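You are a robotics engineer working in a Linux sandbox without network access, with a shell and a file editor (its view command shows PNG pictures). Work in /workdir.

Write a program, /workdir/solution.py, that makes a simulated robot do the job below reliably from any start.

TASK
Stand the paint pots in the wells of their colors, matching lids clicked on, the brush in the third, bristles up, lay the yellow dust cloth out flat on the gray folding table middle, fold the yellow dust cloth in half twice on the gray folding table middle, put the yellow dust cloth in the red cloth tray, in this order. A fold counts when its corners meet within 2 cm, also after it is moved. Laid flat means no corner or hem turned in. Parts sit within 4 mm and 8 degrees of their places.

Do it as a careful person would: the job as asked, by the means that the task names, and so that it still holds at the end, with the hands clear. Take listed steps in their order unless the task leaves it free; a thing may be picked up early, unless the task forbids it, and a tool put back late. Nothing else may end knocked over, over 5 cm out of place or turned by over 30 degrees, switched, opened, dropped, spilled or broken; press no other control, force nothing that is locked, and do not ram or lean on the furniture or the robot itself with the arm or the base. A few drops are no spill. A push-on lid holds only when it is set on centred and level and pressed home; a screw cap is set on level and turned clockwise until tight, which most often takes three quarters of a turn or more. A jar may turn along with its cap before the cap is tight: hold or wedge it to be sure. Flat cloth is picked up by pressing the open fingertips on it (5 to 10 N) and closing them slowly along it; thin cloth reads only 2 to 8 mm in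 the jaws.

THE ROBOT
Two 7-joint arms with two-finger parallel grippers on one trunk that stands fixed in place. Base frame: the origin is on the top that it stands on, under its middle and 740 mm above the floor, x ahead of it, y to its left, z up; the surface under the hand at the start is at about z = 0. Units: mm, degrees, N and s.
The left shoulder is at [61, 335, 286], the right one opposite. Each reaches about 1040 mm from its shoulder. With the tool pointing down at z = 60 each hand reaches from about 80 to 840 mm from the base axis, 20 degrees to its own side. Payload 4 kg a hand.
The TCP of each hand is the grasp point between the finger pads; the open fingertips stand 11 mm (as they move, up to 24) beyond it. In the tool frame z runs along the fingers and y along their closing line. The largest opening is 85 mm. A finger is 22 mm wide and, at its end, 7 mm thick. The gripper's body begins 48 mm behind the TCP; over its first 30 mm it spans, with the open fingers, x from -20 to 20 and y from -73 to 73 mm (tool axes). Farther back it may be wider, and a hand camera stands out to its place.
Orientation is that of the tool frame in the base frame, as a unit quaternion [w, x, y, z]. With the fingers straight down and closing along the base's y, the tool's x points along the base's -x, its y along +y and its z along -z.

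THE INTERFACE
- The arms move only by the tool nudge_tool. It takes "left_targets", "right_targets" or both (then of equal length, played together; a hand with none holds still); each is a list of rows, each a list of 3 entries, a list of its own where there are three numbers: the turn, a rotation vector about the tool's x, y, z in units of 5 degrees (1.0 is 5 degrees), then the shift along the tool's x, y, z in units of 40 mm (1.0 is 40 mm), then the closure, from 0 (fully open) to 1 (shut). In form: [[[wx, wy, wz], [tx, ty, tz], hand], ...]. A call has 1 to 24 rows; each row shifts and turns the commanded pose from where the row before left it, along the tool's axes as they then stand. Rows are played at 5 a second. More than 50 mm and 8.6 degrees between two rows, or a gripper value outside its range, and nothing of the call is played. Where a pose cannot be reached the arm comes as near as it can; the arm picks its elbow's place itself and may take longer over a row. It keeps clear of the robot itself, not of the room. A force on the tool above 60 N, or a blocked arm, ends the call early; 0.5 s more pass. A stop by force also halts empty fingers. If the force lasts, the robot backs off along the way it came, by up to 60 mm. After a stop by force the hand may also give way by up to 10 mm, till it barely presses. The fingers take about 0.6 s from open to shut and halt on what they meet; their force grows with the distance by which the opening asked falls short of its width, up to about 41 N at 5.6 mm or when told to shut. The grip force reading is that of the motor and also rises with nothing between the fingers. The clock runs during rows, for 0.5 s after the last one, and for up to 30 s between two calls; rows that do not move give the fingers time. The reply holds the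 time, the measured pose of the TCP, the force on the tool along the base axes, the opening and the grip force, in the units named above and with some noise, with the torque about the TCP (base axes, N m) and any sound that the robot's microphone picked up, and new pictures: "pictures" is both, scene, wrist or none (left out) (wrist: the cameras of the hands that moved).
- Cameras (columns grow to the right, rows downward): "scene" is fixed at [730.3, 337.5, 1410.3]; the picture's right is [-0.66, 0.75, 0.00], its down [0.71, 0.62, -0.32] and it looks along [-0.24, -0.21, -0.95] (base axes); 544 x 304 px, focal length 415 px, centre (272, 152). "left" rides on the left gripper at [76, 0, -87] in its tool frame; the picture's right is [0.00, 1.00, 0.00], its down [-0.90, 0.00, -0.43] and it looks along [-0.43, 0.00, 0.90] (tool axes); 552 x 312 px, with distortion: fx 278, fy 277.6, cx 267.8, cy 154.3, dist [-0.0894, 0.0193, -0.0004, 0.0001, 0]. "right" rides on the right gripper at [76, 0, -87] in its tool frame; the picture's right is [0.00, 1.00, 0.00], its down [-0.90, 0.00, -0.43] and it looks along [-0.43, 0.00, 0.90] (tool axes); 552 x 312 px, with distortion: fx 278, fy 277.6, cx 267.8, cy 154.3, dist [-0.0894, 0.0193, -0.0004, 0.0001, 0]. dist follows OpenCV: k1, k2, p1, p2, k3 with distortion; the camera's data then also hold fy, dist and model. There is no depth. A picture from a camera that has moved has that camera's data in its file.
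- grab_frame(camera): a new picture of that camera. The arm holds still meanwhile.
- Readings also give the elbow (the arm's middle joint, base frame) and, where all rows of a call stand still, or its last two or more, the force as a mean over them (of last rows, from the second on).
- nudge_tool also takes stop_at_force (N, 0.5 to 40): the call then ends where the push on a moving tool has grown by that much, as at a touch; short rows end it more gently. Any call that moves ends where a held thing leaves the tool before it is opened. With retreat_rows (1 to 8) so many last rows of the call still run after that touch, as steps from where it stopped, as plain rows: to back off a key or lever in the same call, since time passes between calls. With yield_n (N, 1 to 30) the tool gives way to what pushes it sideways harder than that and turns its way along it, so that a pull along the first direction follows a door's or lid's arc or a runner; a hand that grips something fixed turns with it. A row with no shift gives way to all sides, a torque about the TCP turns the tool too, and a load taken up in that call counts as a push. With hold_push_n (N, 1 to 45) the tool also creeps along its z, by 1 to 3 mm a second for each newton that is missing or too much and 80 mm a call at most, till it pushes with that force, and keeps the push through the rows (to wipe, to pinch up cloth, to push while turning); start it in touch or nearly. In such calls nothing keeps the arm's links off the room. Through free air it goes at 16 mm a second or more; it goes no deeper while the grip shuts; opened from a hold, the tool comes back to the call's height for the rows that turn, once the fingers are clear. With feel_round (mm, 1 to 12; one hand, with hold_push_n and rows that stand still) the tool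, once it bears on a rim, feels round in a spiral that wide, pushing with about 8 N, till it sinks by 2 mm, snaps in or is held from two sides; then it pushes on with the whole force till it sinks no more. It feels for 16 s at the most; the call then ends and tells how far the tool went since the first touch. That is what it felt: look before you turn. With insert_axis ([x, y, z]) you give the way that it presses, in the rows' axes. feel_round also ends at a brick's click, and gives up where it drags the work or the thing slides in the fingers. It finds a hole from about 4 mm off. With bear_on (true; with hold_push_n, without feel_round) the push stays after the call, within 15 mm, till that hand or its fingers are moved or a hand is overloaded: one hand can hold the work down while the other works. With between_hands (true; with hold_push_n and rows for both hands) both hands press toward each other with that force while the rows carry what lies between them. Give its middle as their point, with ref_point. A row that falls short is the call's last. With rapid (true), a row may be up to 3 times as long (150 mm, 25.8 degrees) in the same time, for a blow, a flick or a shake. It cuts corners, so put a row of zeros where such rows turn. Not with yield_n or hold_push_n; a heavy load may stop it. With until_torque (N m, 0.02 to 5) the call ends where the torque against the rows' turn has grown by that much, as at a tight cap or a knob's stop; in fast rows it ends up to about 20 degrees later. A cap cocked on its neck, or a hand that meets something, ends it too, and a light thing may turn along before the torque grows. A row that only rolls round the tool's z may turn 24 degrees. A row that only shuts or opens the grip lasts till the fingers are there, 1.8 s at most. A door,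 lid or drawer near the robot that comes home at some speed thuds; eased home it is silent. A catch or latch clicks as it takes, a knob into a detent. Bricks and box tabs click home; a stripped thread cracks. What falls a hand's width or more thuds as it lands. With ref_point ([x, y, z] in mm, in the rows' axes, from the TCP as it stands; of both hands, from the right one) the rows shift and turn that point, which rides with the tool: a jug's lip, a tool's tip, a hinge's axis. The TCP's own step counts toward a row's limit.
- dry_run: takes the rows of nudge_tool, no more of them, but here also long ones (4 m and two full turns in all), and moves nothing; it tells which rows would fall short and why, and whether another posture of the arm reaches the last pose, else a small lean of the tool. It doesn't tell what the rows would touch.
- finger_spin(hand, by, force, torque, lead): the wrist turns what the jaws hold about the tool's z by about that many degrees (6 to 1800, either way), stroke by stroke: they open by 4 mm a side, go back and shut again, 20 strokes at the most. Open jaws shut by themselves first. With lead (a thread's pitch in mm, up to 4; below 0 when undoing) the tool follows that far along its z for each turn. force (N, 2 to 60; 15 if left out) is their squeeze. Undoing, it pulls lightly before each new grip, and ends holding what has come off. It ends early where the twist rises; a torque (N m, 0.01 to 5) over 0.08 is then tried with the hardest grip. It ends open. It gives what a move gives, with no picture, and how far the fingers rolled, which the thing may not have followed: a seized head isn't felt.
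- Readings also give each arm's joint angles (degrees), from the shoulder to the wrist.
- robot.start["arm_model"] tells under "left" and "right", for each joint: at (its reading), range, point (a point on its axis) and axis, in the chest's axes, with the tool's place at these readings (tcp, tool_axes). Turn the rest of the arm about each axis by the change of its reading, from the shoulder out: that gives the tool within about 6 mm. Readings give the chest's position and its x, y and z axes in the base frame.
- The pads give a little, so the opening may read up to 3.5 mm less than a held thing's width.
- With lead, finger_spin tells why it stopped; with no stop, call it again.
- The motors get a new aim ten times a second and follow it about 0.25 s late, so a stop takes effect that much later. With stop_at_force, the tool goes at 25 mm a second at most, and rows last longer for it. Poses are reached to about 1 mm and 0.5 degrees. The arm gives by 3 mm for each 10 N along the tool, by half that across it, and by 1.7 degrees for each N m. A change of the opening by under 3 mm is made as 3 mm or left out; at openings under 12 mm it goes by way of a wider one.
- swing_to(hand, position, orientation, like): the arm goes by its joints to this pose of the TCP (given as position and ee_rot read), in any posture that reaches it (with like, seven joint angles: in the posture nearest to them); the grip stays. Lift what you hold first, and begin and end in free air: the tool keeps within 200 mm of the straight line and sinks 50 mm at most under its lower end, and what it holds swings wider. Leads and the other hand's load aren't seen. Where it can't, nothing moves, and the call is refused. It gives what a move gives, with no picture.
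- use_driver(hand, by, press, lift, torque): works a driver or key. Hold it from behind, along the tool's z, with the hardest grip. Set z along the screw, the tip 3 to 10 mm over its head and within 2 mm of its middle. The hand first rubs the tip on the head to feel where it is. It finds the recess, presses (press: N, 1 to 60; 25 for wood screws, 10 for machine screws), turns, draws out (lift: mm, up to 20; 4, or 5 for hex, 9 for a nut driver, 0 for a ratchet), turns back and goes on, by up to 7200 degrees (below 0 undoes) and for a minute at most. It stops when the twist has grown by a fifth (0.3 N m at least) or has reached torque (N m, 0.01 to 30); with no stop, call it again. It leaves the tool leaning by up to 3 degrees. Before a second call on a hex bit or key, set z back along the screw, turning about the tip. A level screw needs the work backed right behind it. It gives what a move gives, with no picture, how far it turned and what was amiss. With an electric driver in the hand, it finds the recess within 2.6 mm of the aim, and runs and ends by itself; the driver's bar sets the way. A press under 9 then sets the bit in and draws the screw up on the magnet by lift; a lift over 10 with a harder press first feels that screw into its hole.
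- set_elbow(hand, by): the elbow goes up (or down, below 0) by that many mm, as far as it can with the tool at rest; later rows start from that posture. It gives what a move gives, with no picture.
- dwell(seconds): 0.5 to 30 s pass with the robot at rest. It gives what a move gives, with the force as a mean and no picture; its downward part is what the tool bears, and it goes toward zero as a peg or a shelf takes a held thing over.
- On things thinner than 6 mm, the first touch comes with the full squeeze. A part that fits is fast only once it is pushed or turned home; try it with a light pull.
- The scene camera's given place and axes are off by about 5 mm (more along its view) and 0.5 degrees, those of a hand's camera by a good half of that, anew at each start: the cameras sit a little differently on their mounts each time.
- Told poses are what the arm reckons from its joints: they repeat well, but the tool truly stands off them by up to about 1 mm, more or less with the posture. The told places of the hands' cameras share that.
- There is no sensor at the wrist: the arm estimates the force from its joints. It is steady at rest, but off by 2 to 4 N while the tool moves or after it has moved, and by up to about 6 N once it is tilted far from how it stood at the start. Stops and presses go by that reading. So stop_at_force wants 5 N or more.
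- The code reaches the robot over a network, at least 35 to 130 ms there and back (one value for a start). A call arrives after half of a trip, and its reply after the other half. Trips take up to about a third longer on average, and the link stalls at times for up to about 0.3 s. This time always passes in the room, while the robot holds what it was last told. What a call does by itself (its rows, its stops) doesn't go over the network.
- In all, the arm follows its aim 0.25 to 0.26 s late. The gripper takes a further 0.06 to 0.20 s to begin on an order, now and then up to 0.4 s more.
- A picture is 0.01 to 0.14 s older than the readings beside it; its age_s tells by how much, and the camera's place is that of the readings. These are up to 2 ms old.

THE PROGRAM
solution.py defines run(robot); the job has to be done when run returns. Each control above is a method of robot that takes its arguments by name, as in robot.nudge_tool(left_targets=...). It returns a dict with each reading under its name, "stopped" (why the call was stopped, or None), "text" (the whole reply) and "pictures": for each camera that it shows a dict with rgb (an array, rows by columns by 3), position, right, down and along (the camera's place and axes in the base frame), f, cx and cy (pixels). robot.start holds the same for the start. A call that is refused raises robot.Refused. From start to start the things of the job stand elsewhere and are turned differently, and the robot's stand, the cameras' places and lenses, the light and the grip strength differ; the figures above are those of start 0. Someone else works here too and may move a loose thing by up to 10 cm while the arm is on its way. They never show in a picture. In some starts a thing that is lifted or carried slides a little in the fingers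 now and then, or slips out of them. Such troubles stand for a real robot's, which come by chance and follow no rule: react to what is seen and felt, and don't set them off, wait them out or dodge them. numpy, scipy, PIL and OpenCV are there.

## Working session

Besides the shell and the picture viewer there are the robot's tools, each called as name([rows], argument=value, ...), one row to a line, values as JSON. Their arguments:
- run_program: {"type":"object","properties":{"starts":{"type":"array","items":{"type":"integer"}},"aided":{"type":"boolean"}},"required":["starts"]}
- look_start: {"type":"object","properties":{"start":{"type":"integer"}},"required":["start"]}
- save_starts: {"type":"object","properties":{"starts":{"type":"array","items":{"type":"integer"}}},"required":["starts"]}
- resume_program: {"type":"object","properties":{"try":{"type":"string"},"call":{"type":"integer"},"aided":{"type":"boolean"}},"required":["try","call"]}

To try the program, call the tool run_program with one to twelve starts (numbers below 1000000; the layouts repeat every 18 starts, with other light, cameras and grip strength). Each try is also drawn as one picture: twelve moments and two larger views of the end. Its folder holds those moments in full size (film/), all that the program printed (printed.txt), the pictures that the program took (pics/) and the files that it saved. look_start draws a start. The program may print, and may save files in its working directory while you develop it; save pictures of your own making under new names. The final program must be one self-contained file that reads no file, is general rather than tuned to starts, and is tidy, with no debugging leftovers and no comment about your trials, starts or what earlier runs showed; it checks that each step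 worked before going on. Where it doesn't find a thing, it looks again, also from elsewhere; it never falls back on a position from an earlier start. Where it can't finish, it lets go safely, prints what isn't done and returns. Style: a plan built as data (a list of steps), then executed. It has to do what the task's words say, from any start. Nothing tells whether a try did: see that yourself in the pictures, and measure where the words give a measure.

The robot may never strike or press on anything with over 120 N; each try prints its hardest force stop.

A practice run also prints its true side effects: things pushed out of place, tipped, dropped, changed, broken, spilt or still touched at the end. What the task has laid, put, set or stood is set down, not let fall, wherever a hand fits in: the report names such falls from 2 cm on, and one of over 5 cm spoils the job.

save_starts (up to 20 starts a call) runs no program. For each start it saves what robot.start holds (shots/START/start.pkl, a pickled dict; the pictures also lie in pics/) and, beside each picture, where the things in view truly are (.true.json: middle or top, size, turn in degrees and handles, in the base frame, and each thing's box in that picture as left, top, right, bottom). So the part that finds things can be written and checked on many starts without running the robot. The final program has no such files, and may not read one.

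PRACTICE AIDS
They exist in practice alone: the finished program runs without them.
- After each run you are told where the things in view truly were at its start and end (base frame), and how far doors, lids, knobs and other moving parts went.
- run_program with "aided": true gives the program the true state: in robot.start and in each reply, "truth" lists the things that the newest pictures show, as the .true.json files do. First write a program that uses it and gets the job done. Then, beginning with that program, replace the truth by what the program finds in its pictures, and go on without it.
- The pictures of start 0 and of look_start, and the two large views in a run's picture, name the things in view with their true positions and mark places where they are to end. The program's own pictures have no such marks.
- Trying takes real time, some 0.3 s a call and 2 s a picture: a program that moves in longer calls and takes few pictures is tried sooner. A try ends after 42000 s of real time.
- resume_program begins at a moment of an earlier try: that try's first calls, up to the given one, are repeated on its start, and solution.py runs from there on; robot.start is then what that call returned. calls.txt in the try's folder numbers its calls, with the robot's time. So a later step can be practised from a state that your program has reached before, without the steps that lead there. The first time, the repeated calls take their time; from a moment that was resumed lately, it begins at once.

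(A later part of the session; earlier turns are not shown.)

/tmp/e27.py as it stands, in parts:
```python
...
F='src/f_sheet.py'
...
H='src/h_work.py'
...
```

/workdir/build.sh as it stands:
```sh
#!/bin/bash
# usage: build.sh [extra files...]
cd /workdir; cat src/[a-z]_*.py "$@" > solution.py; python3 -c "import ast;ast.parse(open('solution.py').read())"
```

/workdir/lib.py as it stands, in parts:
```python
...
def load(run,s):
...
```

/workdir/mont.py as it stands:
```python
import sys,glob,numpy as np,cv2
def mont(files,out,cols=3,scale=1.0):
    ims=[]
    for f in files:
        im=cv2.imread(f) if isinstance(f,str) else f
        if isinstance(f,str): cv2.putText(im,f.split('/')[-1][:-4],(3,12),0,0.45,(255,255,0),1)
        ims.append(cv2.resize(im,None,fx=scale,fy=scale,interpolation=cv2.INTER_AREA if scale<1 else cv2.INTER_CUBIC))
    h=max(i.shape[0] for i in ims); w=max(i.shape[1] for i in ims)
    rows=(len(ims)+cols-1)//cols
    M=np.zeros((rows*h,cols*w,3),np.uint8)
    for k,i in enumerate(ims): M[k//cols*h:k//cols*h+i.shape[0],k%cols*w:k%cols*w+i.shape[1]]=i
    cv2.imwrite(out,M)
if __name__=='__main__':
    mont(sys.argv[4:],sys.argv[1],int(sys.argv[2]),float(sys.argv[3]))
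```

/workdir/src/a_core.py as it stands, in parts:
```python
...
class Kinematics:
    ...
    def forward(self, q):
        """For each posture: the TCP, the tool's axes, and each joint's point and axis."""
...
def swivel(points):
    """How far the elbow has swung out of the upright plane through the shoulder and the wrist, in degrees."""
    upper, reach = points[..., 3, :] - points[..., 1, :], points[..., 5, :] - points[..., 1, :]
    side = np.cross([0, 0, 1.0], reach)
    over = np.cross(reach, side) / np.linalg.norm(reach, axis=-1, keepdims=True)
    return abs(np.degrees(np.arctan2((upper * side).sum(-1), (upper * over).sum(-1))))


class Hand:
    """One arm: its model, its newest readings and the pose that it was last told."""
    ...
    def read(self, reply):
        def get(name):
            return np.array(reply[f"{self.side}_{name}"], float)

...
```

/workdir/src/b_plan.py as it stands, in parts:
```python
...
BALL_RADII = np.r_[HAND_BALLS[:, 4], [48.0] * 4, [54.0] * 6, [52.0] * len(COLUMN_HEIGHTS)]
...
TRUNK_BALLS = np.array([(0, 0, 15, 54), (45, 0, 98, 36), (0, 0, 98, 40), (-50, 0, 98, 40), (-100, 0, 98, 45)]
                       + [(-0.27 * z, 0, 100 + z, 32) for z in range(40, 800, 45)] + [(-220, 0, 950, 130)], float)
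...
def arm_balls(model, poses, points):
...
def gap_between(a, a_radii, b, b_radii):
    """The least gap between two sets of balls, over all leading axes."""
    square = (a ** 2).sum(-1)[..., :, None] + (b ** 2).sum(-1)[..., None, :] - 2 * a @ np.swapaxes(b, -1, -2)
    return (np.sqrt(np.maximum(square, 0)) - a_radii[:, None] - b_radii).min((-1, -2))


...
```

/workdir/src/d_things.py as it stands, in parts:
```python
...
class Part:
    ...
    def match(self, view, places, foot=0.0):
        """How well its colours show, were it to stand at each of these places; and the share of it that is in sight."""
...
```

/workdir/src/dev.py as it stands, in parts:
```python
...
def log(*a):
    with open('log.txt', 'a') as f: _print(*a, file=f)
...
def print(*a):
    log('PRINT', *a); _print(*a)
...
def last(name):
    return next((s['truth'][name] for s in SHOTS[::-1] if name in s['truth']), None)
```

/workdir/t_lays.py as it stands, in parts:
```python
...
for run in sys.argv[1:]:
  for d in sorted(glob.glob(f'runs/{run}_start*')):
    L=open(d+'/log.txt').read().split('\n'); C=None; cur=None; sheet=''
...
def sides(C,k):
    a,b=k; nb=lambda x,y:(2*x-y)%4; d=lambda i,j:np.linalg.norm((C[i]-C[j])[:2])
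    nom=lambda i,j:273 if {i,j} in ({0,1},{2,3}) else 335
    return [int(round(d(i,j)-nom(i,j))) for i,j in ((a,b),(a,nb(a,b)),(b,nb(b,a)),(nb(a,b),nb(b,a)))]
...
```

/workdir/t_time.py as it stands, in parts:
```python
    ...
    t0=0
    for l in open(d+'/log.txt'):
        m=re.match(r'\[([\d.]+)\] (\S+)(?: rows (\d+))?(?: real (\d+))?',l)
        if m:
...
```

```bash
cd /workdir; cat > t_post.py <<'E'
"""t_post.py RUN..: calls after which an arm stands in an odd posture, or that took much longer than their rows"""
import sys,re,glob
for run in sys.argv[1:]:
  for d in sorted(glob.glob(f'runs/{run}_start*')):
    t0=0; head=''; last=''; ev=''
    for l in open(d+'/log.txt'):
        if l.startswith('EV') and ' pinch ' in l: ev=' '.join(l.split('|')[0].split()[-10:])
        m=re.match(r'\[([\d.]+)\] (\S+)(?: rows (\d+))?',l)
        if m: t=float(m[1]); head=f"{d[5:]} {t:.0f} {m[2].replace('play_out<_outed<','')} rows {m[3]} took {t-t0:.1f}"; slow=m[3] and t-t0>int(m[3])*.2+4.5 and 'travel' not in m[2] and 'slide' not in m[2]; t0=t
        m=re.match(r'     ([lr]) (\S+ \S+ \S+) .*\| q (.*)',l)
        if m:
            q=[int(v) for v in m[3].split()]
            if (q[1]<-20 or abs(q[2])>70) and (d,ev)!=last: print(head,m[1],m[2],'q',q,'|',ev); last=(d,ev)
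E
python3 t_post.py 027 | cut -c1-190
```

```text
027_start83 240 glide rows 20 took 4.6 l 194.6 351.9 264.4 q [69, -30, 45, 129, 17, 82, 87] | 3@34 1@35 span 304 cost 21 at [270 120] c-30
027_start83 418 glide rows 18 took 4.2 l 153.5 402.2 325.6 q [32, -29, 37, 119, 11, 95, -75] | 2@34 3@35 span 243 cost 14 at [270 180] c-30
027_start83 624 glide rows 17 took 4.0 l 242.7 391.6 336.0 q [36, -29, 37, 117, 11, 81, -4] | 2@34 0@41 span 191 cost 15 at [290 150] c-105
027_start83 718 glide rows 17 took 4.0 l 186.4 325.7 336.4 q [68, -28, 33, 118, 12, 95, -69] | 0@32 1@40 span 191 cost 14 at [210 90] c-60
027_start85 614 hang rows 4 took 1.4 l 124.7 179.8 363.2 q [73, -21, 4, 112, 1, 89, -11] | 1@59 2@64 span 191 cost 11 at [290 50] c60
027_start85 799 glide rows 15 took 3.6 l 60.8 53.7 327.1 q [-14, -29, -66, 105, -26, 88, 12] | 0@36 1@36 span 243 cost 7 at [310 50] c30
027_start85 845 hang rows 7 took 2.2 l 252.5 161.9 212.4 q [-105, -2, -141, 125, -1, 54, 27] | lr o46 span 244 cost 3 at [270 50] c30
027_start86 207 glide rows 15 took 3.7 l 148.1 289.0 335.3 q [64, -21, 20, 118, 6, 97, -77] | 3@34 0@48 span 191 cost 12 at [230 70] c-45
027_start86 555 go<travel<see rows 15 took 4.8 r 422.2 -348.5 261.1 q [-58, 39, -90, 102, 39, 80, -35] | 1@31 3@32 span 235 cost 19 at [270 40] c60
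027_start86 673 go<travel<look rows 18 took 4.4 l 272.2 157.0 249.2 q [-58, 38, -103, 123, 16, 56, 58] | lr o46 span 243 cost 14 at [240 70] c-90
027_start86 802 go<travel<see rows 15 took 5.0 r 419.9 -351.2 259.5 q [-57, 27, -76, 103, 28, 72, -22] | 1@33 0@32 span 235 cost 11 at [270 40] c60
027_start87 202 glide rows 14 took 4.3 l 144.2 352.0 326.0 q [19, -22, 20, 121, 4, 95, -46] | 2@33 3@33 span 243 cost 14 at [210 120] c-45
027_start87 267 glide rows 15 took 3.6 l 151.1 359.5 325.6 q [61, -35, 38, 121, 10, 98, -75] | 2@36 3@34 span 243 cost 13 at [210 120] c-45
027_start87 382 go<travel<hover rows 26 took 13.0 l 342.2 163.2 143.6 q [164, -29, 121, 120, 30, 52, -45] | rl o46 span 243 cost 9 at [280 180] c-15
027_start87 400 hang rows 5 took 1.8 l 343.2 162.7 161.7 q [158, -33, 110, 118, 34, 59, -50] | rl o85 span 135 cost 5 at [220 150] c-60
027_start89 840 glide rows 18 took 4.2 l 192.6 340.3 323.5 q [53, -25, 34, 119, 9, 91, -83] | 1@36 0@33 span 243 cost 10 at [250 100] c-45
027_start90 263 glide rows 15 took 6.9 l 166.8 335.0 325.0 q [48, -25, 29, 120, 7, 93, -68] | 2@32 3@38 span 243 cost 13 at [230 100] c-45
027_start90 398 glide rows 18 took 11.9 l 184.4 -18.7 51.2 q [-70, -41, -124, 135, -89, 30, -13] | 2@34 3@35 span 243 cost 13 at [250 130] c-60
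027_start90 449 hang rows 7 took 2.3 l 357.3 192.4 212.6 q [-122, -13, -135, 114, -11, 57, -37] | rl o46 span 244 cost 3 at [240 70] c-15
027_start90 592 glide rows 13 took 3.2 l 144.7 316.8 335.3 q [46, -22, 15, 119, 6, 98, -78] | 3@41 0@45 span 191 cost 8 at [230 100] c-45
027_start90 651 glide rows 15 took 3.6 l 177.3 345.0 325.0 q [40, -22, 27, 119, 7, 92, -60] | 3@36 0@34 span 243 cost 7 at [230 100] c-45
027_start92 550 glide rows 23 took 5.9 l 23.8 179.5 265.0 q [25, -27, -46, 126, -17, 79, -93] | 3@35 0@33 span 304 cost 43 at [250 100] c-60
027_start92 624 hang rows 7 took 2.4 l 187.5 205.7 212.7 q [-105, 10, -148, 133, 6, 58, 12] | lr o46 span 241 cost 24 at [210 100] c45
027_start92 866 go<travel<look rows 12 took 3.4 l 137.0 95.0 248.3 q [8, -31, -61, 130, -8, 50, -51] | rl o85 span 135 cost 2 at [230 100] c-120
027_start93 272 glide rows 15 took 3.6 l 174.0 320.7 325.3 q [35, -21, 19, 119, 4, 91, -64] | 2@34 3@33 span 243 cost 9 at [230 80] c-45
027_start93 408 go<travel<pat rows 15 took 8.5 l 409.5 449.5 262.7 q [106, -21, 110, 104, 22, 69, -8] | 2@33 3@33 span 243 cost 8 at [270 50] c-105
027_start93 466 glide rows 14 took 3.4 l 121.3 230.8 326.0 q [95, -23, 22, 120, 5, 91, -74] | 2@32 3@33 span 243 cost 9 at [250 20] c-90
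027_start93 587 go<travel<look rows 9 took 2.6 l 135.1 22.4 368.6 q [-6, -12, -90, 99, 14, 79, -87] | 0@35 1@33 span 243 cost 6 at [250 20] c90
027_start93 723 go<travel<hover rows 28 took 17.5 l 389.7 52.7 153.9 q [175, -46, 109, 104, 47, 67, 60] | 1@29 2@41 span 243 cost 7 at [250 50] c90
027_start94 208 glide rows 12 took 3.0 l 188.7 306.5 336.3 q [14, -21, 0, 117, 2, 89, 166] | 2@33 3@55 span 149 cost 14 at [270 88] c-90
027_start94 269 hang rows 11 took 3.9 l 356.0 186.1 352.3 q [143, -14, 106, 93, 11, 89, -34] | 0@64 1@37 span 243 cost 10 at [250 118] c105
027_start94 375 glide rows 17 took 4.0 l 172.9 305.3 336.2 q [-7, -22, -14, 117, -1, 92, -5] | 0@66 2@32 span 191 cost 16 at [270 88] c-90
027_start94 428 glide rows 17 took 4.1 l 173.4 361.5 325.2 q [42, -25, 31, 120, 9, 93, -60] | 2@36 3@37 span 243 cost 9 at [230 118] c-45
027_start94 695 glide rows 16 took 3.8 l 169.9 357.6 325.1 q [24, -22, 22, 120, 6, 92, -50] | 2@32 3@31 span 243 cost 13 at [230 118] c-45
027_start94 752 glide rows 15 took 3.6 l 173.8 360.9 326.1 q [52, -28, 35, 119, 11, 94, -67] | 2@33 3@38 span 243 cost 8 at [230 118] c-45
027_start94 879 go<travel<look rows 10 took 3.2 l 172.5 115.7 249.8 q [-12, -23, -80, 123, 4, 60, -90] | rl o46 span 243 cost 11 at [260 148] c150
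027_start95 260 travel<see<g rows 1 took 0.8 r 252.1 -122.4 151.6 q [-10, 26, -71, 128, 32, 47, 128] | 2@34 3@32 span 185 cost 5 at [270 52] c-60
027_start95 383 travel<look<see rows 1 took 0.8 l 265.9 206.0 152.4 q [-33, 24, -76, 132, 28, 47, -33] | 3@32 0@32 span 243 cost 8 at [310 22] c60
027_start96 241 glide rows 15 took 3.7 l 165.4 353.6 325.6 q [46, -27, 32, 120, 9, 94, -64] | 2@33 3@32 span 243 cost 9 at [230 120] c-45
027_start96 316 glide rows 14 took 3.4 l 173.1 361.4 324.8 q [26, -22, 24, 119, 6, 92, -49] | 2@34 3@34 span 243 cost 9 at [230 120] c-45
027_start96 375 glide rows 15 took 3.7 l 175.4 363.5 326.1 q [53, -28, 38, 119, 11, 95, -66] | 2@35 3@35 span 243 cost 9 at [230 120] c-45
027_start96 432 glide rows 14 took 3.5 l 174.0 362.9 325.9 q [44, -25, 33, 119, 9, 94, -60] | 2@35 3@36 span 243 cost 9 at [230 120] c-45
027_start96 582 glide rows 18 took 4.3 l 174.1 362.9 326.2 q [23, -21, 23, 119, 6, 92, -48] | 2@34 3@34 span 243 cost 12 at [230 120] c-45
027_start96 635 glide rows 15 took 3.6 l 177.5 364.7 323.9 q [49, -27, 37, 119, 10, 93, -63] | 2@34 3@34 span 243 cost 9 at [230 120] c-45
027_start96 710 glide rows 14 took 3.4 l 174.8 364.1 325.1 q [37, -24, 31, 119, 8, 92, -56] | 2@35 3@35 span 243 cost 9 at [230 120] c-45
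027_start96 808 glide rows 15 took 3.7 l 174.5 362.8 325.6 q [56, -30, 38, 119, 11, 95, -68] | 2@34 3@35 span 243 cost 9 at [230 120] c-45
```

```bash
cd /workdir; for d in runs/02[67]_start*; do grep -B3 -H "leant on" $d/log.txt | cut -c6-230 | sed 's/.log.txt//; s/| err[^|]*| F[^|]*| T[^|]*//'; done | head -40; grep -h "hardest press" runs/027_start*/log.txt | sed -E 's/.*so far: ([0-9.]+).*/\1/' | sort -n | uniq -c; grep -B12 -m1 "upper arm on the other" runs/027_start94/log.txt | cut -c1-220| sed 's/| err[^|]*| F[^|]*| T[^|]*//'; tail -5 runs/027_start94/log.txt | cut -c1-250
```

```text
026_start75-[648.6] play_out<_outed<set_down rows 9 real 15  stopped in row 5 (right hand): the arm was blocked (forearm on the other arm); the commanded pose is now the m
026_start75-     l 191.5 -81.4 52.5 -1.9 0.2 -23.4 2.4 | q 51 35 -20 130 -20 -6 -43
026_start75-     r 322.2 -79.2 27.1 -2.6 -0.8 -29.7 2.4 | q 62 49 9 99 11 58 -66
026_start75:     TEXT ['the left forearm leant on something, up to 133 N', 'hardest press of base, trunk or arm so far: 120 N']
026_start75-PRINT lay the cloth out flat: the way is barred: stopped in row 5 (right hand): the arm was blocked (forearm on the other arm); the commanded pose is now the measured one
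026_start75-[651.4] clear_away<execute<run rows 3 real 30 {'stop_at_force': 8} stopped in row 2 (left hand): the arm was blocked (forearm on the other arm); the commanded pose is now the me
026_start75-     l 195.3 -77.6 50.3 -2.6 0.8 -22.4 2.4 | q 56 34 -12 130 20 -5 -83
026_start75:     TEXT ['the left forearm leant on something, up to 70 N', 'hardest press of base, trunk or arm so far: 120 N']
026_start75-[654.7] clear_away<execute<run rows 6 real 31  stopped in row 4 (right hand): the arm was blocked (arm near the other arm); the commanded pose is now the mea
026_start75-     l 195.8 -77.5 51.2 -2.6 1.1 -22.5 44.3 | q 57 34 -12 130 20 -5 -83
026_start75:     TEXT ['the left forearm leant on something, up to 22 N', 'hardest press of base, trunk or arm so far: 120 N']
026_start76-[237.0] slide_jaws<set_down<lay rows 7 real 13 {'hold_push_n': 9} 
026_start76-     l 185.7 -52.6 24.0 -180.0 -0.1 1.9 44.5 | q 107 50 53 114 125 -48 -21
026_start76-     r 355.4 -50.9 24.4 0.2 0.1 2.6 44.2 | q 45 38 4 116 -11 24 -32
026_start76:     TEXT ['the left forearm leant on something, up to 22 N']
027_start93-[480.1] slide_jaws<set_down<lay rows 7 real 12 {'hold_push_n': 9} stopped in row 6 (left hand): the arm was blocked (forearm on the robot's body); the commanded pose is now the
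027_start93-     l 115.5 -117.0 28.9 -0.0 -0.8 1.0 44.5 | q 109 48 41 105 -44 46 -44
027_start93-     r 384.5 -108.1 23.7 0.5 0.2 2.6 43.3 | q 33 38 0 118 -6 23 -27
027_start93:     TEXT ['the left forearm leant on something, up to 67 N', 'hardest press of base, trunk or arm so far: 66 N']
027_start94-[305.3] slide_jaws<set_down<lay rows 7 real 18 {'hold_push_n': 9} 
027_start94-     l 359.5 282.0 24.1 -0.1 -3.7 1.8 44.5 | q 146 -53 119 131 70 49 -78
027_start94-     r 188.5 286.2 25.2 0.2 -2.5 2.4 44.5 | q 76 58 -1 65 -2 55 -75
027_start94:     TEXT ['the left upper arm leant on something, up to 26 N']
027_start94-[307.0] play_out<_outed<set_down rows 4 real 8  stopped in row 4 (left hand): the arm was blocked (upper arm on the other arm); the commanded pose is now the 
027_start94-     l 359.0 283.7 117.2 0.2 -3.6 2.2 44.1 | q 137 -43 103 127 51 60 -65
027_start94-     r 173.3 261.4 50.0 1.1 -4.1 -3.4 44.1 | q 77 57 -1 63 -2 64 -75
027_start94:     TEXT ['the left upper arm leant on something, up to 66 N', 'hardest press of base, trunk or arm so far: 64 N']
027_start94-PRINT lay the cloth out flat: the way is barred: stopped in row 4 (left hand): the arm was blocked (upper arm on the other arm); the commanded pose is now the measured one
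027_start94-[308.5] clear_away<execute<run rows 4 real 3  
027_start94-     l 358.7 284.0 151.5 0.2 -3.4 2.3 44.1 | q 133 -40 97 124 45 64 -61
027_start94:     TEXT ['the left upper arm leant on something, up to 5 N', 'hardest press of base, trunk or arm so far: 64 N']
    230 64
    175 66
SHOT 40 glide CLOTH [[304, 216, 1], [201, 240, 58], [239, 8, 1], [388, 21, 1]] open 0.41 top 84.0
EV 291 glide [2.7, 2.3] | n40 open 0.41 top 84 z [1,58,1,1] 03:212 12:242 01:120 23:150 02:218 13:294
[301.8] play_out<_outed<set_down rows 13 real 112  
     l 353.6 243.5 28.8 -0.5 -4.8 2.4 2.7 | q 153 -53 118 129 66 51 -81
     r 190.2 247.6 31.4 0.7 -2.2 2.7 2.3 | q 75 53 -2 76 -2 49 -74
[303.2] set_down<lay<spread rows 4 real 16 {'hold_push_n': 9} 
     l 353.4 244.1 26.3 -0.5 -4.8 2.4 2.7 | q 153 -53 118 129 67 51 -82
     r 190.1 248.3 27.8 0.8 -2.1 3.0 2.3 | q 75 53 -2 76 -2 48 -74
[305.3] slide_jaws<set_down<lay rows 7 real 18 {'hold_push_n': 9} 
     l 359.5 282.0 24.1 -0.1 -3.7 1.8 44.5 | q 146 -53 119 131 70 49 -78
     r 188.5 286.2 25.2 0.2 -2.5 2.4 44.5 | q 76 58 -1 65 -2 55 -75
     TEXT ['the left upper arm leant on something, up to 26 N']
[307.0] play_out<_outed<set_down rows 4 real 8  stopped in row 4 (left hand): the arm was blocked (upper arm on the other arm); the commanded pose is now the 
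     TEXT ['hardest press of base, trunk or arm so far: 64 N']
[899.8] pat<press_crease<execute rows 5 real 8 {'hold_push_n': 14} 
     r 151.0 108.3 26.1 60.0 0.1 -0.1 0.0 | err -0.2 1.3 -1.4 0.0 | F -1.2 -2.8 13.3 | T -0.14 0.01 0.05 | q 75 42 -5 106 6 33 -24
     TEXT ['hardest press of base, trunk or arm so far: 64 N']
EV CAP
```

```bash
cd /workdir; cat lib.py | head -30; cat > t_gap.py <<'E'
"""t_gap.py RUN..: model gaps at the logged joint angles"""
import sys,re,glob,pickle
import numpy as np, lib
from lib import *
out=[]
for run in sys.argv[1:]:
  for d in sorted(glob.glob(f'runs/{run}_start*')):
    s=int(d.split('start')[-1]); st=pickle.load(open(f'shots/{s%18}/start.pkl','rb')); H={h[0]:Hand(h,st) for h in ('left','right')}
    Q={k:h.joints for k,h in H.items()}; P={k:h.pose for k,h in H.items()}; L=open(d+'/log.txt').read().split('\n'); ev=''; worst={}
    for i,l in enumerate(L):
        if l.startswith('EV') and ' pinch ' in l: ev=l.split()[1]+' '+' '.join(l.split('|')[0].split()[-11:])
        m=re.match(r'\[([\d.]+)\] (\S+)',l)
        if not m: continue
        j=i+1
        while j<len(L) and (k:=re.match(r'     ([lr]) (.*?) \| .*\| q (.*)',L[j])):
            Q[k[1]]=np.radians([float(v) for v in k[3].split()]); P[k[1]]=np.array([float(v) for v in k[2].split()]); j+=1
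        hit='leant' in L[min(j,len(L)-1)]
        if j==i+1: continue
        B={}; sw={}; tg={}
        for k,h in H.items():
            pts=h.model.forward(Q[k][None])[2]; B[k]=arm_balls(h.model,P[k][None],pts)[0]; sw[k]=swivel(pts)[0]
            tg[k]=gap_between(B[k],BALL_RADII,TRUNK_BALLS[:,:3],TRUNK_BALLS[:,3])
        aa=gap_between(B['l'],BALL_RADII,B['r'],BALL_RADII); g=min(aa,*tg.values())
        if hit or g<28:
            line=f"{d[5:]} {m[1]} {m[2].replace('play_out<_outed<','')[:18]} trunk {tg['l']:.0f}/{tg['r']:.0f} arms {aa:.0f} sw {sw['l']:.0f}/{sw['r']:.0f} {'HIT' if hit else ''} | {ev}"
            if (ev not in worst or (g-100*hit)<worst[ev][0]): worst[ev]=(g-100*hit,line)
    for g,line in worst.values(): print(line.replace('_start',':').replace(' span ',' s').replace(' cost ',' $'))
E
./build.sh; python3 t_gap.py 026 027 | cut -c1-150
```

```text
import glob,pickle,numpy as np,cv2
from mont import mont
exec(''.join(open(f).read() for f in sorted(glob.glob('/workdir/src/[a-z]_*.py'))))
np.set_printoptions(precision=2,suppress=True,linewidth=200)
STARTS=(12,28,48,46,84,64,120,138,156,174,192,210)
def shots(run,s): return pickle.load(open(f'/workdir/runs/{run}_start{s}/shots.pkl','rb'))
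def gray_of(S):
    sh=S[0]; v=View(sh['pic'],85,np.zeros(6),np.ones(3)); g,_,ok=v.plan(0,(500,340),140,5); return np.median(sample(v.rgb,v.pixels(np.dstack([g,0*g[...,0]])))[ok],0)
def view_of(sh,gray,mount=np.zeros(6)): return View(sh['pic'],sh['opening'][sh['camera']],mount,gray)
def canvas(v,k=2,gain=110): return cv2.resize(np.clip(v.light[...,::-1]*gain,0,255).astype('u1'),None,fx=k,fy=k,interpolation=cv2.INTER_CUBIC)
def dots(im,px,col=(255,0,0),k=2,r=1):
    for p in np.reshape(px,(-1,2)): cv2.circle(im,tuple(np.round(((p+.5)*k-.5)*16).astype(int).tolist()),r*16,col,-1,cv2.LINE_AA,4)
def all_parts(): return [Pot('green paint pot','green'),Pot('cream paint pot','cream'),Lid('green pot lid','green'),Lid('cream pot lid','cream'),Brush('stubby touch-up brush','handle')]
def layout(n):
    import json; T={}
    for f in glob.glob(f'/workdir/shots/{n%18}/**/*.true.json',recursive=True):
        d=json.load(open(f)); d=d if isinstance(d,list) else d.get('things',d)
        for t in d: T[t['name']]=t
    return T
def sheet_img(sh,label='',half=230,res=1.15,C=None,extra=None):
    c=sh.centre; g=np.arange(-half,half,res); X,Y=np.meshgrid(c[0]-g,c[1]-g,indexing='ij'); v=sh.view
    im=np.clip(sample(v.light,v.pixels(np.dstack([X,Y,0*X+2])))[...,::-1]*140,0,255).astype('u1').copy()
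    to=lambda p:(int(round((c[1]-p[1]+half)/res)),int(round((c[0]-p[0]+half)/res)))
    for p in sh.outline[::5]: cv2.circle(im,to(p),0,(0,0,255),-1)
    for k,p in enumerate(C if C is not None else []): cv2.circle(im,to(p),2,(255,0,0),-1); cv2.putText(im,str(k),to(np.array(p[:2])+(-12,0)),0,.4,(255,255,255))
    cv2.putText(im,label,(3,12),0,.45,(255,255,0),1)
    return im,to
def load(run,s):
    out=[]
    with open(f'/workdir/runs/{run}_start{s}/shots.pk','rb') as f:
026:55 218.1 glide trunk 230/107 arms 19 sw 14/17  | 199 o40 2@32 3@34 s243 $16 at [250 160] c-45
026:55 486.5 go<travel<hover trunk 181/66 arms 21 sw 2/27  | 413 2.2] rl o54 s244 $5 at [222 70] c-15
026:55 580.9 go<travel<hover trunk 202/102 arms 10 sw 48/13  | 501 5.9] rl o85 s134 $2 at [242 130] c-105
026:55 594.2 hang trunk 230/167 arms -2 sw 20/10  | 591 o40 1@48 0@125 s191 $25 at [290 130] c60
026:55 683.5 travel<see<g trunk 230/197 arms 1 sw 31/17  | 662 o40 3@40 2@18 s225 $11 at [270 70] c60
026:55 752.1 go<travel<look trunk 13/230 arms 158 sw 61/3  | 719 o40 0@34 1@34 s225 $19 at [210 100] c-45
026:56 187.9 press trunk 142/10 arms 45 sw 5/6  | 
026:56 195.9 hang trunk 230/119 arms 26 sw 5/6  | 193 o40 2@34 3@28 s243 $13 at [230 102] c-45
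026:56 352.0 hang trunk 230/230 arms 21 sw 0/0  | 347 o40 2@35 3@34 s243 $27 at [230 102] c-45
026:56 501.7 glide trunk 230/124 arms 1 sw 7/22  | 492 o40 2@35 3@35 s225 $12 at [210 102] c-60
026:56 589.2 travel<see<g trunk 230/159 arms 3 sw 17/4  | 562 o40 0@34 1@34 s243 $22 at [230 42] c75
026:56 745.0 go<travel<hover trunk 179/117 arms 6 sw 3/16  | 671 2.8] rl o54 s244 $12 at [230 132] c-30
026:56 766.0 glide trunk 185/11 arms 47 sw 1/21  | 758 3.2] rl o85 s137 $6 at [170 102] c-60
026:68 186.9 rise_to trunk 137/125 arms 20 sw 2/4  | 
026:68 193.1 travel<see<g trunk 134/148 arms 12 sw 2/1  | 187 o40 3@33 0@49 s191 $14 at [230 70] c-45
026:68 233.2 hang trunk 230/154 arms -4 sw 1/2  | 230 o40 2@34 3@35 s225 $10 at [230 100] c-45
026:68 345.0 hang trunk 86/220 arms 20 sw 3/6  | 343 2.4] lr o54 s241 $8 at [240 130] c45
026:68 452.2 glide trunk 230/222 arms 24 sw 18/22  | 446 r o35 1@134 s0 $0 at [260 100] c-105
026:68 610.3 go<travel<hover trunk 230/183 arms 21 sw 4/16  | 559 o40 3@7 1@32 s191 $8 at [230 70] c-45
026:68 624.4 hang trunk 230/172 arms 27 sw 2/1  | 618 o40 1@34 0@35 s225 $8 at [250 100] c75
026:71 204.6 press<pinch<g trunk 175/9 arms 48 sw 10/6  | 
026:71 211.4 hang trunk 230/103 arms 9 sw 9/4  | 208 o40 2@34 3@35 s243 $11 at [232 102] c-60
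026:71 307.9 travel<see<g trunk 230/175 arms -8 sw 20/6  | 282 o40 0@34 1@33 s243 $15 at [292 72] c75
026:71 462.7 go<travel<hover trunk 193/101 arms 20 sw 7/20  | 386 2.5] rl o54 s245 $5 at [252 72] c-30
026:71 485.0 travel<see<g trunk 179/98 arms 20 sw 7/16  | 472 3.1] rl o85 s135 $2 at [252 72] c60
026:71 630.6 slide_jaws<set_dow trunk 26/230 arms 97 sw 6/5  | 604 o40 1@30 2@36 s235 $10 at [292 72] c-105
026:71 684.2 travel<see<g trunk 230/228 arms -14 sw 12/87  | 660 o40 3@34 0@73 s243 $8 at [292 72] c60
026:72 395.3 hang trunk 230/217 arms 6 sw 5/1  | 392 o40 2@25 3@34 s243 $10 at [230 100] c-45
026:72 521.0 set_down trunk 225/156 arms 25 sw 19/26  | 501 o40 2@29 3@34 s191 $9 at [230 100] c-45
026:73 200.8 glide trunk 230/26 arms 145 sw 21/6  | 184 o40 2@35 3@32 s243 $13 at [230 132] c-45
026:73 337.0 pat trunk 230/170 arms 25 sw 7/5  | 238 o40 2@35 3@34 s243 $13 at [270 132] c-30
026:73 378.7 let_go trunk 230/49 arms -4 sw 32/3  | 368 2.4] rl o54 s244 $14 at [260 72] c135
026:73 468.4 let_go trunk 230/186 arms 20 sw 23/19  | 457 4.1] lr o85 s136 $7 at [220 72] c45
026:73 614.9 glide trunk 230/88 arms 6 sw 9/5  | 605 o40 1@17 3@42 s243 $11 at [230 132] c-45
026:73 695.7 slide_jaws<set_dow trunk 10/192 arms 43 sw 28/6  | 669 o40 1@36 3@66 s161 $13 at [290 102] c-120
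026:73 797.3 pat<smooth_corners trunk 21/230 arms 84 sw 12/3  | 742 o40 0@32 1@35 s225 $29 at [230 12] c75
026:74 196.0 press trunk 141/8 arms 45 sw 6/3  | 
026:74 339.7 hover trunk 17/221 arms 62 sw 1/14  | 201 o40 2@34 3@27 s243 $13 at [230 100] c-45
026:74 372.7 go<travel<pat trunk 230/155 arms 23 sw 10/3  | 347 2.3] lr o54 s243 $16 at [210 100] c45
026:74 575.7 press<pinch<g trunk 193/29 arms 18 sw 8/9  | 521 o40 2@67 3@116 s191 $14 at [230 100] c-45
026:74 580.8 rise_to trunk 193/30 arms 19 sw 7/9  | 580 o40 2@33 3@75 s243 $16 at [210 100] c-60
026:74 624.3 glide trunk 166/197 arms -4 sw 44/19  | 610 o40 2@32 3@74 s243 $15 at [230 100] c-60
026:74 709.8 glide trunk 196/27 arms -2 sw 38/3  | 689 o40 0@30 1@33 s243 $23 at [270 70] c30
026:75 210.5 hang trunk 209/230 arms -9 sw 11/0  | 207 o40 2@33 3@63 s161 $9 at [230 20] c-75
026:75 392.8 press<pinch<g trunk 15/230 arms 92 sw 5/5  | 267 o40 2@34 3@32 s243 $9 at [250 20] c-90
026:75 651.4 clear_away<execute trunk 83/201 arms -19 sw 8/6 HIT | 631 o40 0@57 1@31 s191 $5 at [250 20] c-90
026:76 195.2 go<travel<hover trunk 104/193 arms 19 sw 16/15  | 
026:76 237.0 slide_jaws<set_dow trunk 8/230 arms 56 sw 37/2 HIT | 205 o40 2@34 3@50 s150 $15 at [270 92] c-90
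026:76 325.6 slide_jaws<set_dow trunk 230/83 arms 11 sw 15/5  | 296 o40 0@34 1@34 s243 $8 at [250 92] c105
026:76 394.8 set_down trunk 230/106 arms 23 sw 17/6  | 370 o40 0@34 1@33 s243 $8 at [270 92] c105
026:76 542.5 go<travel<hover trunk 230/155 arms 17 sw 10/24  | 474 2.6] rl o54 s242 $5 at [280 152] c-15
026:76 559.6 hang trunk 230/184 arms 19 sw 10/10  | 557 4.5] rl o85 s135 $4 at [220 152] c-60
026:76 731.6 slide_jaws<set_dow trunk 16/230 arms 134 sw 3/10  | 712 o40 3@34 0@34 s286 $18 at [310 122] c-105
026:79 202.7 go<travel<hover trunk 230/150 arms 26 sw 10/4  | 
026:79 214.8 hang trunk 230/230 arms 16 sw 14/0  | 212 o40 2@33 3@34 s173 $12 at [250 120] c-45
026:79 305.5 travel<see<g trunk 230/75 arms 14 sw 3/27  | 276 o40 3@34 0@33 s243 $10 at [250 120] c90
026:79 371.3 set_down trunk 230/132 arms -7 sw 37/10  | 344 o40 3@35 0@34 s224 $12 at [290 120] c75
026:79 452.4 pat<smooth_corners trunk 230/73 arms 23 sw 16/9  | 402 o40 2@33 3@35 s243 $10 at [230 120] c-45
026:79 558.9 pat trunk 230/72 arms 25 sw 9/13  | 512 o40 2@35 3@35 s243 $10 at [230 120] c-45
026:79 672.7 pat<smooth_corners trunk 230/74 arms 22 sw 9/7  | 621 o40 2@35 3@35 s243 $10 at [230 120] c-45
026:79 777.1 go<travel<pat trunk 230/106 arms 19 sw 15/27  | 735 o40 2@34 3@35 s243 $10 at [230 120] c-45
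026:80 195.7 hover trunk 160/20 arms 30 sw 1/1  | 
026:80 204.8 hang trunk 230/161 arms 1 sw 0/0  | 202 o40 2@34 3@33 s243 $10 at [230 100] c-45
026:80 289.0 travel<see<g trunk 230/138 arms 3 sw 7/2  | 261 o40 0@36 1@34 s243 $12 at [250 70] c90
026:80 431.0 press trunk 19/203 arms 52 sw 5/4  | 322 o40 2@32 3@33 s243 $10 at [230 100] c-45
026:80 522.0 press<pinch<g trunk 29/191 arms 13 sw 12/13  | 441 ] lr o54 s244 $16 at [200 100] c45
026:80 581.9 go<travel<look trunk 20/230 arms 295 sw 5/4  | 534 5.1] lr o85 s133 $9 at [200 100] c-45
026:88 197.8 travel<see<g trunk 190/78 arms 26 sw 4/2  | 192 o40 2@33 3@20 s243 $11 at [230 130] c-45
026:88 354.4 pat<smooth_corners trunk 230/84 arms 10 sw 10/4  | 292 o40 2@33 3@20 s243 $11 at [230 130] c-45
026:88 513.0 glide trunk 165/19 arms 68 sw 2/18  | 506 4.8] rl o85 s136 $2 at [240 130] c-105
026:88 588.6 glide trunk 230/215 arms 26 sw 18/14  | 581 r o35 3@90 s0 $1 at [260 100] c-105
026:88 642.7 glide trunk 230/93 arms 21 sw 14/11  | 628 o40 0@64 2@70 s243 $11 at [230 130] c-45
026:88 751.1 pat<smooth_corners trunk 230/126 arms 14 sw 1/13  | 688 o40 3@27 0@32 s304 $26 at [290 220] c135
027:83 185.9 travel<see<g trunk 230/152 arms 23 sw 1/12  | 180 o40 2@34 3@34 s243 $12 at [270 180] c-30
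027:83 217.6 hang trunk 230/230 arms 17 sw 3/3  | 215 o40 3@34 1@35 s304 $21 at [270 120] c-30
027:83 308.3 travel<see<g trunk 230/198 arms 12 sw 8/2  | 302 o40 1@11 0@33 s187 $7 at [290 150] c75
027:83 366.8 slide_jaws<set_dow trunk 16/230 arms 103 sw 9/9  | 335 o40 2@32 3@35 s243 $11 at [290 150] c-105
027:83 404.9 hang trunk 230/156 arms 15 sw 7/1  | 402 o40 2@34 3@35 s243 $14 at [270 180] c-30
027:83 705.7 hang trunk 230/230 arms 14 sw 5/8  | 702 o40 0@32 1@40 s191 $14 at [210 90] c-60
027:83 790.4 travel<see<g trunk 230/140 arms -4 sw 2/2  | 765 o40 2@34 3@35 s243 $13 at [250 60] c90
027:83 867.1 travel<see<g trunk 230/143 arms 13 sw 6/1  | 840 o40 2@34 3@34 s243 $12 at [250 60] c90
027:85 191.7 hang trunk 230/159 arms -2 sw 1/0  | 188 o40 2@56 3@34 s191 $5 at [270 50] c-45
027:85 413.9 hang trunk 230/230 arms 10 sw 4/6  | 411 o40 2@80 3@35 s243 $9 at [270 -40] c60
027:85 536.6 hang trunk 162/230 arms 17 sw 1/0  | 534 o40 0@34 1@56 s243 $7 at [250 20] c-75
027:85 599.7 hang trunk 172/169 arms 15 sw 2/5  | 596 o40 1@59 2@64 s191 $11 at [290 50] c60
027:86 191.1 slide_jaws<pinch<g trunk 136/124 arms 21 sw 1/5  | 
027:86 195.7 hang trunk 230/230 arms 17 sw 1/1  | 192 o40 3@34 0@48 s191 $12 at [230 70] c-45
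027:86 282.4 set_down trunk 230/127 arms 7 sw 1/9  | 254 o40 2@31 3@33 s243 $9 at [230 100] c105
027:86 360.7 hover trunk 230/23 arms 94 sw 9/12  | 312 o40 0@34 1@34 s243 $8 at [230 100] c-45
027:86 499.7 press trunk 143/17 arms 44 sw 3/3  | 462 5.2] rl o85 s134 $2 at [240 130] c-105
027:86 550.0 travel<see<g trunk 230/221 arms -19 sw 19/40  | 513 o36 1@31 3@32 s235 $19 at [270 40] c60
027:86 634.5 go<travel<hover trunk 145/225 arms 28 sw 2/9  | 586 o40 1@35 2@35 s304 $16 at [250 100] c-45
027:86 717.2 pat<press_crease<e trunk 8/230 arms 221 sw 14/1  | 651 2.8] lr o46 s243 $14 at [240 70] c-90
027:86 796.9 travel<see<g trunk 230/218 arms -18 sw 19/34  | 763 o36 1@33 0@32 s235 $11 at [270 40] c60
027:87 186.3 press<pinch<g trunk 180/12 arms 51 sw 4/6  | 
027:87 192.7 hang trunk 230/101 arms 20 sw 1/5  | 190 o40 2@33 3@33 s243 $14 at [210 120] c-45
027:87 305.5 press<pinch<g trunk 230/9 arms 91 sw 5/9  | 251 o40 2@36 3@34 s243 $13 at [210 120] c-45
027:87 410.3 glide trunk 230/24 arms 72 sw 81/8  | 398 3.6] rl o85 s135 $5 at [220 150] c-60
027:89 196.8 press trunk 179/9 arms 45 sw 6/8  | 
027:89 205.9 hang trunk 230/100 arms 6 sw 5/5  | 202 o40 2@34 3@34 s243 $11 at [230 100] c-60
027:89 483.4 go<travel<hover trunk 230/230 arms 23 sw 11/9  | 359 4.4] rl o85 s135 $2 at [250 70] c60
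027:89 498.5 travel<see<g trunk 230/230 arms 12 sw 11/10  | 492 o40 1@79 0@85 s243 $8 at [250 100] c-45
027:89 591.5 hang trunk 230/217 arms 21 sw 9/8  | 588 o40 3@100 0@33 s243 $7 at [230 100] c-60
027:89 678.0 travel<see<g trunk 230/224 arms -8 sw 2/52  | 648 o40 3@37 2@36 s191 $8 at [290 70] c75
027:89 801.2 slide_jaws<set_dow trunk 22/230 arms 104 sw 3/5  | 777 o40 1@37 0@34 s243 $11 at [290 70] c-105
027:89 831.8 hang trunk 229/163 arms 25 sw 11/0  | 827 o40 1@36 0@33 s243 $10 at [250 100] c-45
027:90 187.6 hang trunk 230/215 arms 7 sw 5/0  | 184 o40 2@26 3@35 s243 $8 at [230 100] c-45
027:90 360.1 press trunk 10/223 arms 74 sw 11/7  | 312 o40 0@33 1@34 s225 $10 at [230 40] c90
027:90 398.5 glide trunk 24/166 arms 32 sw 34/9  | 369 o40 2@34 3@35 s243 $13 at [250 130] c-60
027:90 500.4 press trunk 153/13 arms 49 sw 2/6  | 447 2.3] rl o46 s244 $3 at [240 70] c-15
027:90 509.8 slide_jaws<put_bac trunk 152/13 arms 49 sw 3/5  | 506 o36 0@38 2@33 s235 $21 at [230 40] c90
027:90 555.8 travel<see<g trunk 230/172 arms 27 sw 16/3  | 536 r o38 3@140 s0 $1 at [240 100] c90
027:90 584.2 hang trunk 230/230 arms 22 sw 0/5  | 581 o40 3@41 0@45 s191 $8 at [230 100] c-45
027:90 727.3 travel<see<g trunk 230/192 arms -1 sw 7/9  | 698 o40 1@33 2@131 s191 $12 at [270 70] c60
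027:90 805.3 press trunk 230/22 arms 90 sw 8/1  | 755 o40 0@32 1@34 s243 $7 at [230 100] c-45
027:91 807.9 glide trunk 230/26 arms 152 sw 16/11  | 784 o40 2@33 3@35 s243 $11 at [230 130] c-45
027:92 186.3 press trunk 143/10 arms 45 sw 6/6  | 
027:92 256.0 press trunk 230/19 arms 91 sw 8/12  | 191 o40 2@35 3@27 s243 $12 at [230 100] c-45
027:92 358.4 glide trunk 119/21 arms 36 sw 7/1  | 351 3.7] rl o85 s133 $3 at [190 130] c-105
027:92 417.3 slide_jaws<set_dow trunk 230/22 arms 251 sw 5/9  | 400 r o36 1@85 s0 $1 at [280 100] c-120
027:92 471.1 hang trunk 230/201 arms 28 sw 0/3  | 468 o40 0@17 2@71 s243 $12 at [230 100] c-45
027:92 684.1 hover trunk 136/52 arms 12 sw 4/11  | 622 2.3] lr o46 s241 $24 at [210 100] c45
027:92 750.0 press<pinch<g trunk 230/17 arms 79 sw 6/13  | 695 o36 1@28 3@32 s235 $12 at [210 100] c-60
027:92 834.2 go<travel<hover trunk 192/75 arms 25 sw 6/28  | 759 2.8] rl o46 s243 $8 at [230 70] c-15
027:92 887.6 press<pinch<g trunk 100/13 arms 50 sw 6/4  | 849 4.8] rl o85 s135 $2 at [230 100] c-120
027:93 199.8 hang trunk 230/210 arms -13 sw 3/1  | 197 o40 2@34 3@63 s161 $10 at [230 80] c-45
027:93 312.0 press<pinch<g trunk 230/14 arms 124 sw 14/2  | 254 o40 2@34 3@33 s243 $9 at [230 80] c-45
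027:93 337.7 travel<see<g trunk 230/129 arms 2 sw 1/5  | 316 o40 0@35 1@33 s243 $12 at [250 50] c90
027:93 447.8 press<pinch<g trunk 18/230 arms 95 sw 5/6  | 365 o40 2@33 3@33 s243 $8 at [270 50] c-105
027:93 480.1 slide_jaws<set_dow trunk 5/230 arms 68 sw 29/1 HIT | 452 o40 2@32 3@33 s243 $9 at [250 20] c-90
027:93 608.1 slide_jaws<pinch<g trunk 67/25 arms 19 sw 13/2  | 553 o40 0@35 1@33 s243 $6 at [250 20] c90
027:93 613.7 hang trunk 163/149 arms 27 sw 19/3  | 609 o40 1@17 2@34 s243 $13 at [250 50] c90
027:93 670.0 hang trunk 230/175 arms 21 sw 4/1  | 667 o40 1@29 2@41 s243 $7 at [250 50] c90
027:94 178.4 go<travel<hover trunk 102/198 arms 20 sw 16/14  | 
027:94 216.1 set_down<lay<sprea trunk 3/230 arms 54 sw 6/0  | 190 o40 2@33 3@55 s149 $14 at [270 88] c-90
027:94 305.3 slide_jaws<set_dow trunk 230/144 arms 16 sw 45/2 HIT | 265 o40 0@64 1@37 s243 $10 at [250 118] c105
027:94 363.9 hang trunk 230/230 arms 28 sw 7/4  | 359 o40 0@66 2@32 s191 $16 at [270 88] c-90
027:94 673.4 press trunk 169/12 arms 48 sw 1/12  | 616 o40 3@33 0@35 s304 $15 at [250 148] c-30
027:94 688.0 hang trunk 230/99 arms 19 sw 4/10  | 683 o40 2@32 3@31 s243 $13 at [230 118] c-45
027:94 822.8 travel<see<g trunk 230/188 arms -22 sw 2/27  | 799 o40 0@38 1@35 s243 $19 at [290 88] c90
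027:95 204.3 go<draw_near<trave trunk 199/208 arms 13 sw 2/2  | 
027:95 225.4 hang trunk 230/170 arms -3 sw 6/5  | 222 o40 2@34 3@32 s185 $5 at [270 52] c-60
027:95 404.4 go<travel<hover trunk 226/64 arms 23 sw 7/0  | 349 o40 3@32 0@32 s243 $8 at [310 22] c60
027:95 415.4 hang trunk 230/143 arms 27 sw 9/0  | 412 o40 1@34 2@34 s304 $8 at [270 52] c-75
027:96 223.3 press<pinch<g trunk 221/24 arms 47 sw 8/4  | 
027:96 230.3 hang trunk 230/156 arms 9 sw 5/3  | 227 o40 2@33 3@32 s243 $9 at [230 120] c-45
027:96 485.6 pat<smooth_corners trunk 230/73 arms 22 sw 10/9  | 417 o40 2@35 3@36 s243 $9 at [230 120] c-45
027:96 534.8 slide_jaws<set_dow trunk 230/113 arms 14 sw 10/3  | 515 o40 0@34 1@34 s243 $18 at [250 60] c90
027:96 844.0 pat<smooth_corners trunk 230/67 arms 28 sw 10/7  | 793 o40 2@34 3@35 s243 $9 at [230 120] c-45
```

```bash
cd /workdir; cat > t_tens.py <<'E'
"""t_tens.py RUN: tension series of the lays by true corners"""
import sys,re,glob,pickle
import numpy as np
R={(r['s'],r['t']):r for r in pickle.load(open('lays.pk','rb'))}
from t_lays import sides
for d in sorted(glob.glob(f'runs/{sys.argv[1]}_start*')):
    L=open(d+'/log.txt').read().split('\n'); cur=None
    for i,l in enumerate(L):
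        m=re.match(r'EV (\d+) pinch',l)
        if m: cur=R.get((d.split('start')[1],int(m[1]))); ser=[]; pin=last
        if re.match(r'\[.*(hang|rise_to|set_down<lay)',l) and L[i+2][:6] in ('     r','     l') and '|' in L[i+2]:
            P=[np.array([float(v) for v in L[i+k].split('|')[0].split()[1:4]]) for k in (1,2)]; F=[np.array([float(v) for v in L[i+k].split('|')[2].split()[1:4]]) for k in (1,2)]
            u=(P[0]-P[1])[:2]; s=np.linalg.norm(u); u/=s; last=(s,(F[1]-F[0])[:2]@u/2)
            if cur and 'hang' in l: ser.append(last)
            if cur and l.split()[1].startswith('set_down<lay'):
                r=cur
                if (r['k'][0]-r['k'][1])%2 and max(r['dist'])<43 and min(r['dist'])>22 and r['span']==243 and set(r['k']) in ({0,1},{2,3}):
                    a=sides(r['after']['C'],r['k'])
                    print(r['s'],r['hands'],f"c{r['course']} b{r['before']['op']:.1f} d{pin[0]:.0f}",' '.join(f'{t:.0f}' if k else f'{s:.0f}:{t:.0f}' for k,(s,t) in enumerate(ser)),f'={ser[-1][0]:.0f} down {last[1]:.0f}','hem',a[0])
                cur=None
E
python3 t_lays.py 027 >/dev/null; sed -i 's/^rows=\[\]$/rows=[]\nif __name__!="__main__": sys.argv=sys.argv[:2]/' t_lays.py; python3 t_tens.py 027 | cut -c1-120
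```

```text
83 lr c-105 b0.4 d172 171:0 1 1 1 2 3 1 1 2 5 =253 down 2 hem 1
83 rl c-30 b1.0 d255 242:1 -0 0 0 1 0 3 =261 down 6 hem 4
83 lr c90 b0.9 d249 245:1 1 1 1 3 =255 down 3 hem 6
83 lr c90 b1.0 d255 244:1 0 0 0 0 1 3 =261 down 3 hem 2
85 lr c-90 b0.6 d205 206:-0 5 6 =225 down 3 hem -58
85 rl c30 b1.0 d244 240:1 0 1 2 4 =253 down 5 hem 5
86 lr c105 b0.5 d197 195:-1 1 1 1 2 2 3 =241 down 1 hem -2
86 rl c-45 b1.0 d246 243:-0 -0 0 1 1 4 =256 down 4 hem 4
87 rl c-45 b0.3 d140 142:1 4 4 =227 down 2 hem -17
87 rl c-45 b0.8 d219 221:-0 1 1 1 1 1 2 5 =245 down 5 hem 6
89 rl c-60 b0.3 d166 167:-0 0 -0 -0 0 0 1 1 2 3 =254 down 1 hem 2
89 lr c-105 b1.0 d251 243:-0 -1 -1 -0 -0 0 1 =260 down 1 hem 1
89 rl c-45 b1.0 d248 245:0 -0 -0 2 5 =252 down 6 hem -1
90 rl c-45 b0.3 d147 149:1 11 2 0 1 1 1 2 2 1 1 1 1 =263 down -0 hem -80
90 rl c-45 b0.5 d190 189:-1 2 1 2 4 =234 down 3 hem -83
90 lr c-60 b1.0 d242 238:-1 -1 0 -0 -0 -0 2 4 =260 down 10 hem 2
90 rl c-45 b0.8 d249 242:0 -0 0 0 1 4 =257 down 5 hem 3
91 rl c-45 b0.3 d164 162:1 1 1 0 0 2 1 2 3 =251 down -0 hem 4
92 rl c-45 b0.4 d171 169:-1 0 1 1 0 1 1 0 0 2 5 =256 down 4 hem 5
93 rl c-45 b0.8 d204 208:-0 1 1 2 1 1 1 1 2 4 =252 down 4 hem 4
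93 lr c90 b1.0 d248 244:1 1 3 =247 down 3 hem -14
93 lr c-105 b1.0 d253 241:-1 -1 0 1 2 4 =256 down 5 hem 5
93 lr c-90 b1.0 d255 241:0 -0 -0 -0 0 2 3 =260 down 3 hem 3
93 lr c90 b1.0 d252 243:-1 -1 0 1 2 3 5 =260 down 7 hem -16
94 rl c-45 b0.8 d249 245:-1 -1 -0 0 2 5 =257 down 2 hem 6
94 rl c-45 b1.0 d246 240:1 1 3 4 =249 down 1 hem 3
94 rl c-45 b1.0 d250 243:-1 -1 0 0 1 3 =256 down 4 hem 4
94 lr c90 b1.0 d243 244:3 3 =244 down 3 hem 4
95 lr c-60 b0.5 d252 245:0 0 0 0 -0 1 3 =262 down 5 hem 3
96 rl c-45 b0.3 d138 137:0 2 2 4 =232 down -1 hem -11
96 rl c-45 b0.9 d238 235:1 1 1 1 3 4 =251 down 5 hem 0
96 rl c-45 b1.0 d251 243:0 0 1 1 1 1 3 =260 down 7 hem 4
96 rl c-45 b1.0 d253 241:-1 -0 0 0 1 3 =258 down 3 hem 6
96 lr c90 b1.0 d244 242:4 5 =242 down 6 hem -7
96 rl c-45 b1.0 d253 244:0 0 1 1 3 5 =256 down 5 hem 3
96 rl c-45 b1.0 d254 245:0 0 0 0 0 2 4 =260 down 9 hem 4
96 rl c-45 b1.0 d255 241:0 0 1 1 1 3 5 =259 down 8 hem 3
96 rl c-45 b1.0 d253 243:2 2 2 2 2 4 =257 down 5 hem 5
```

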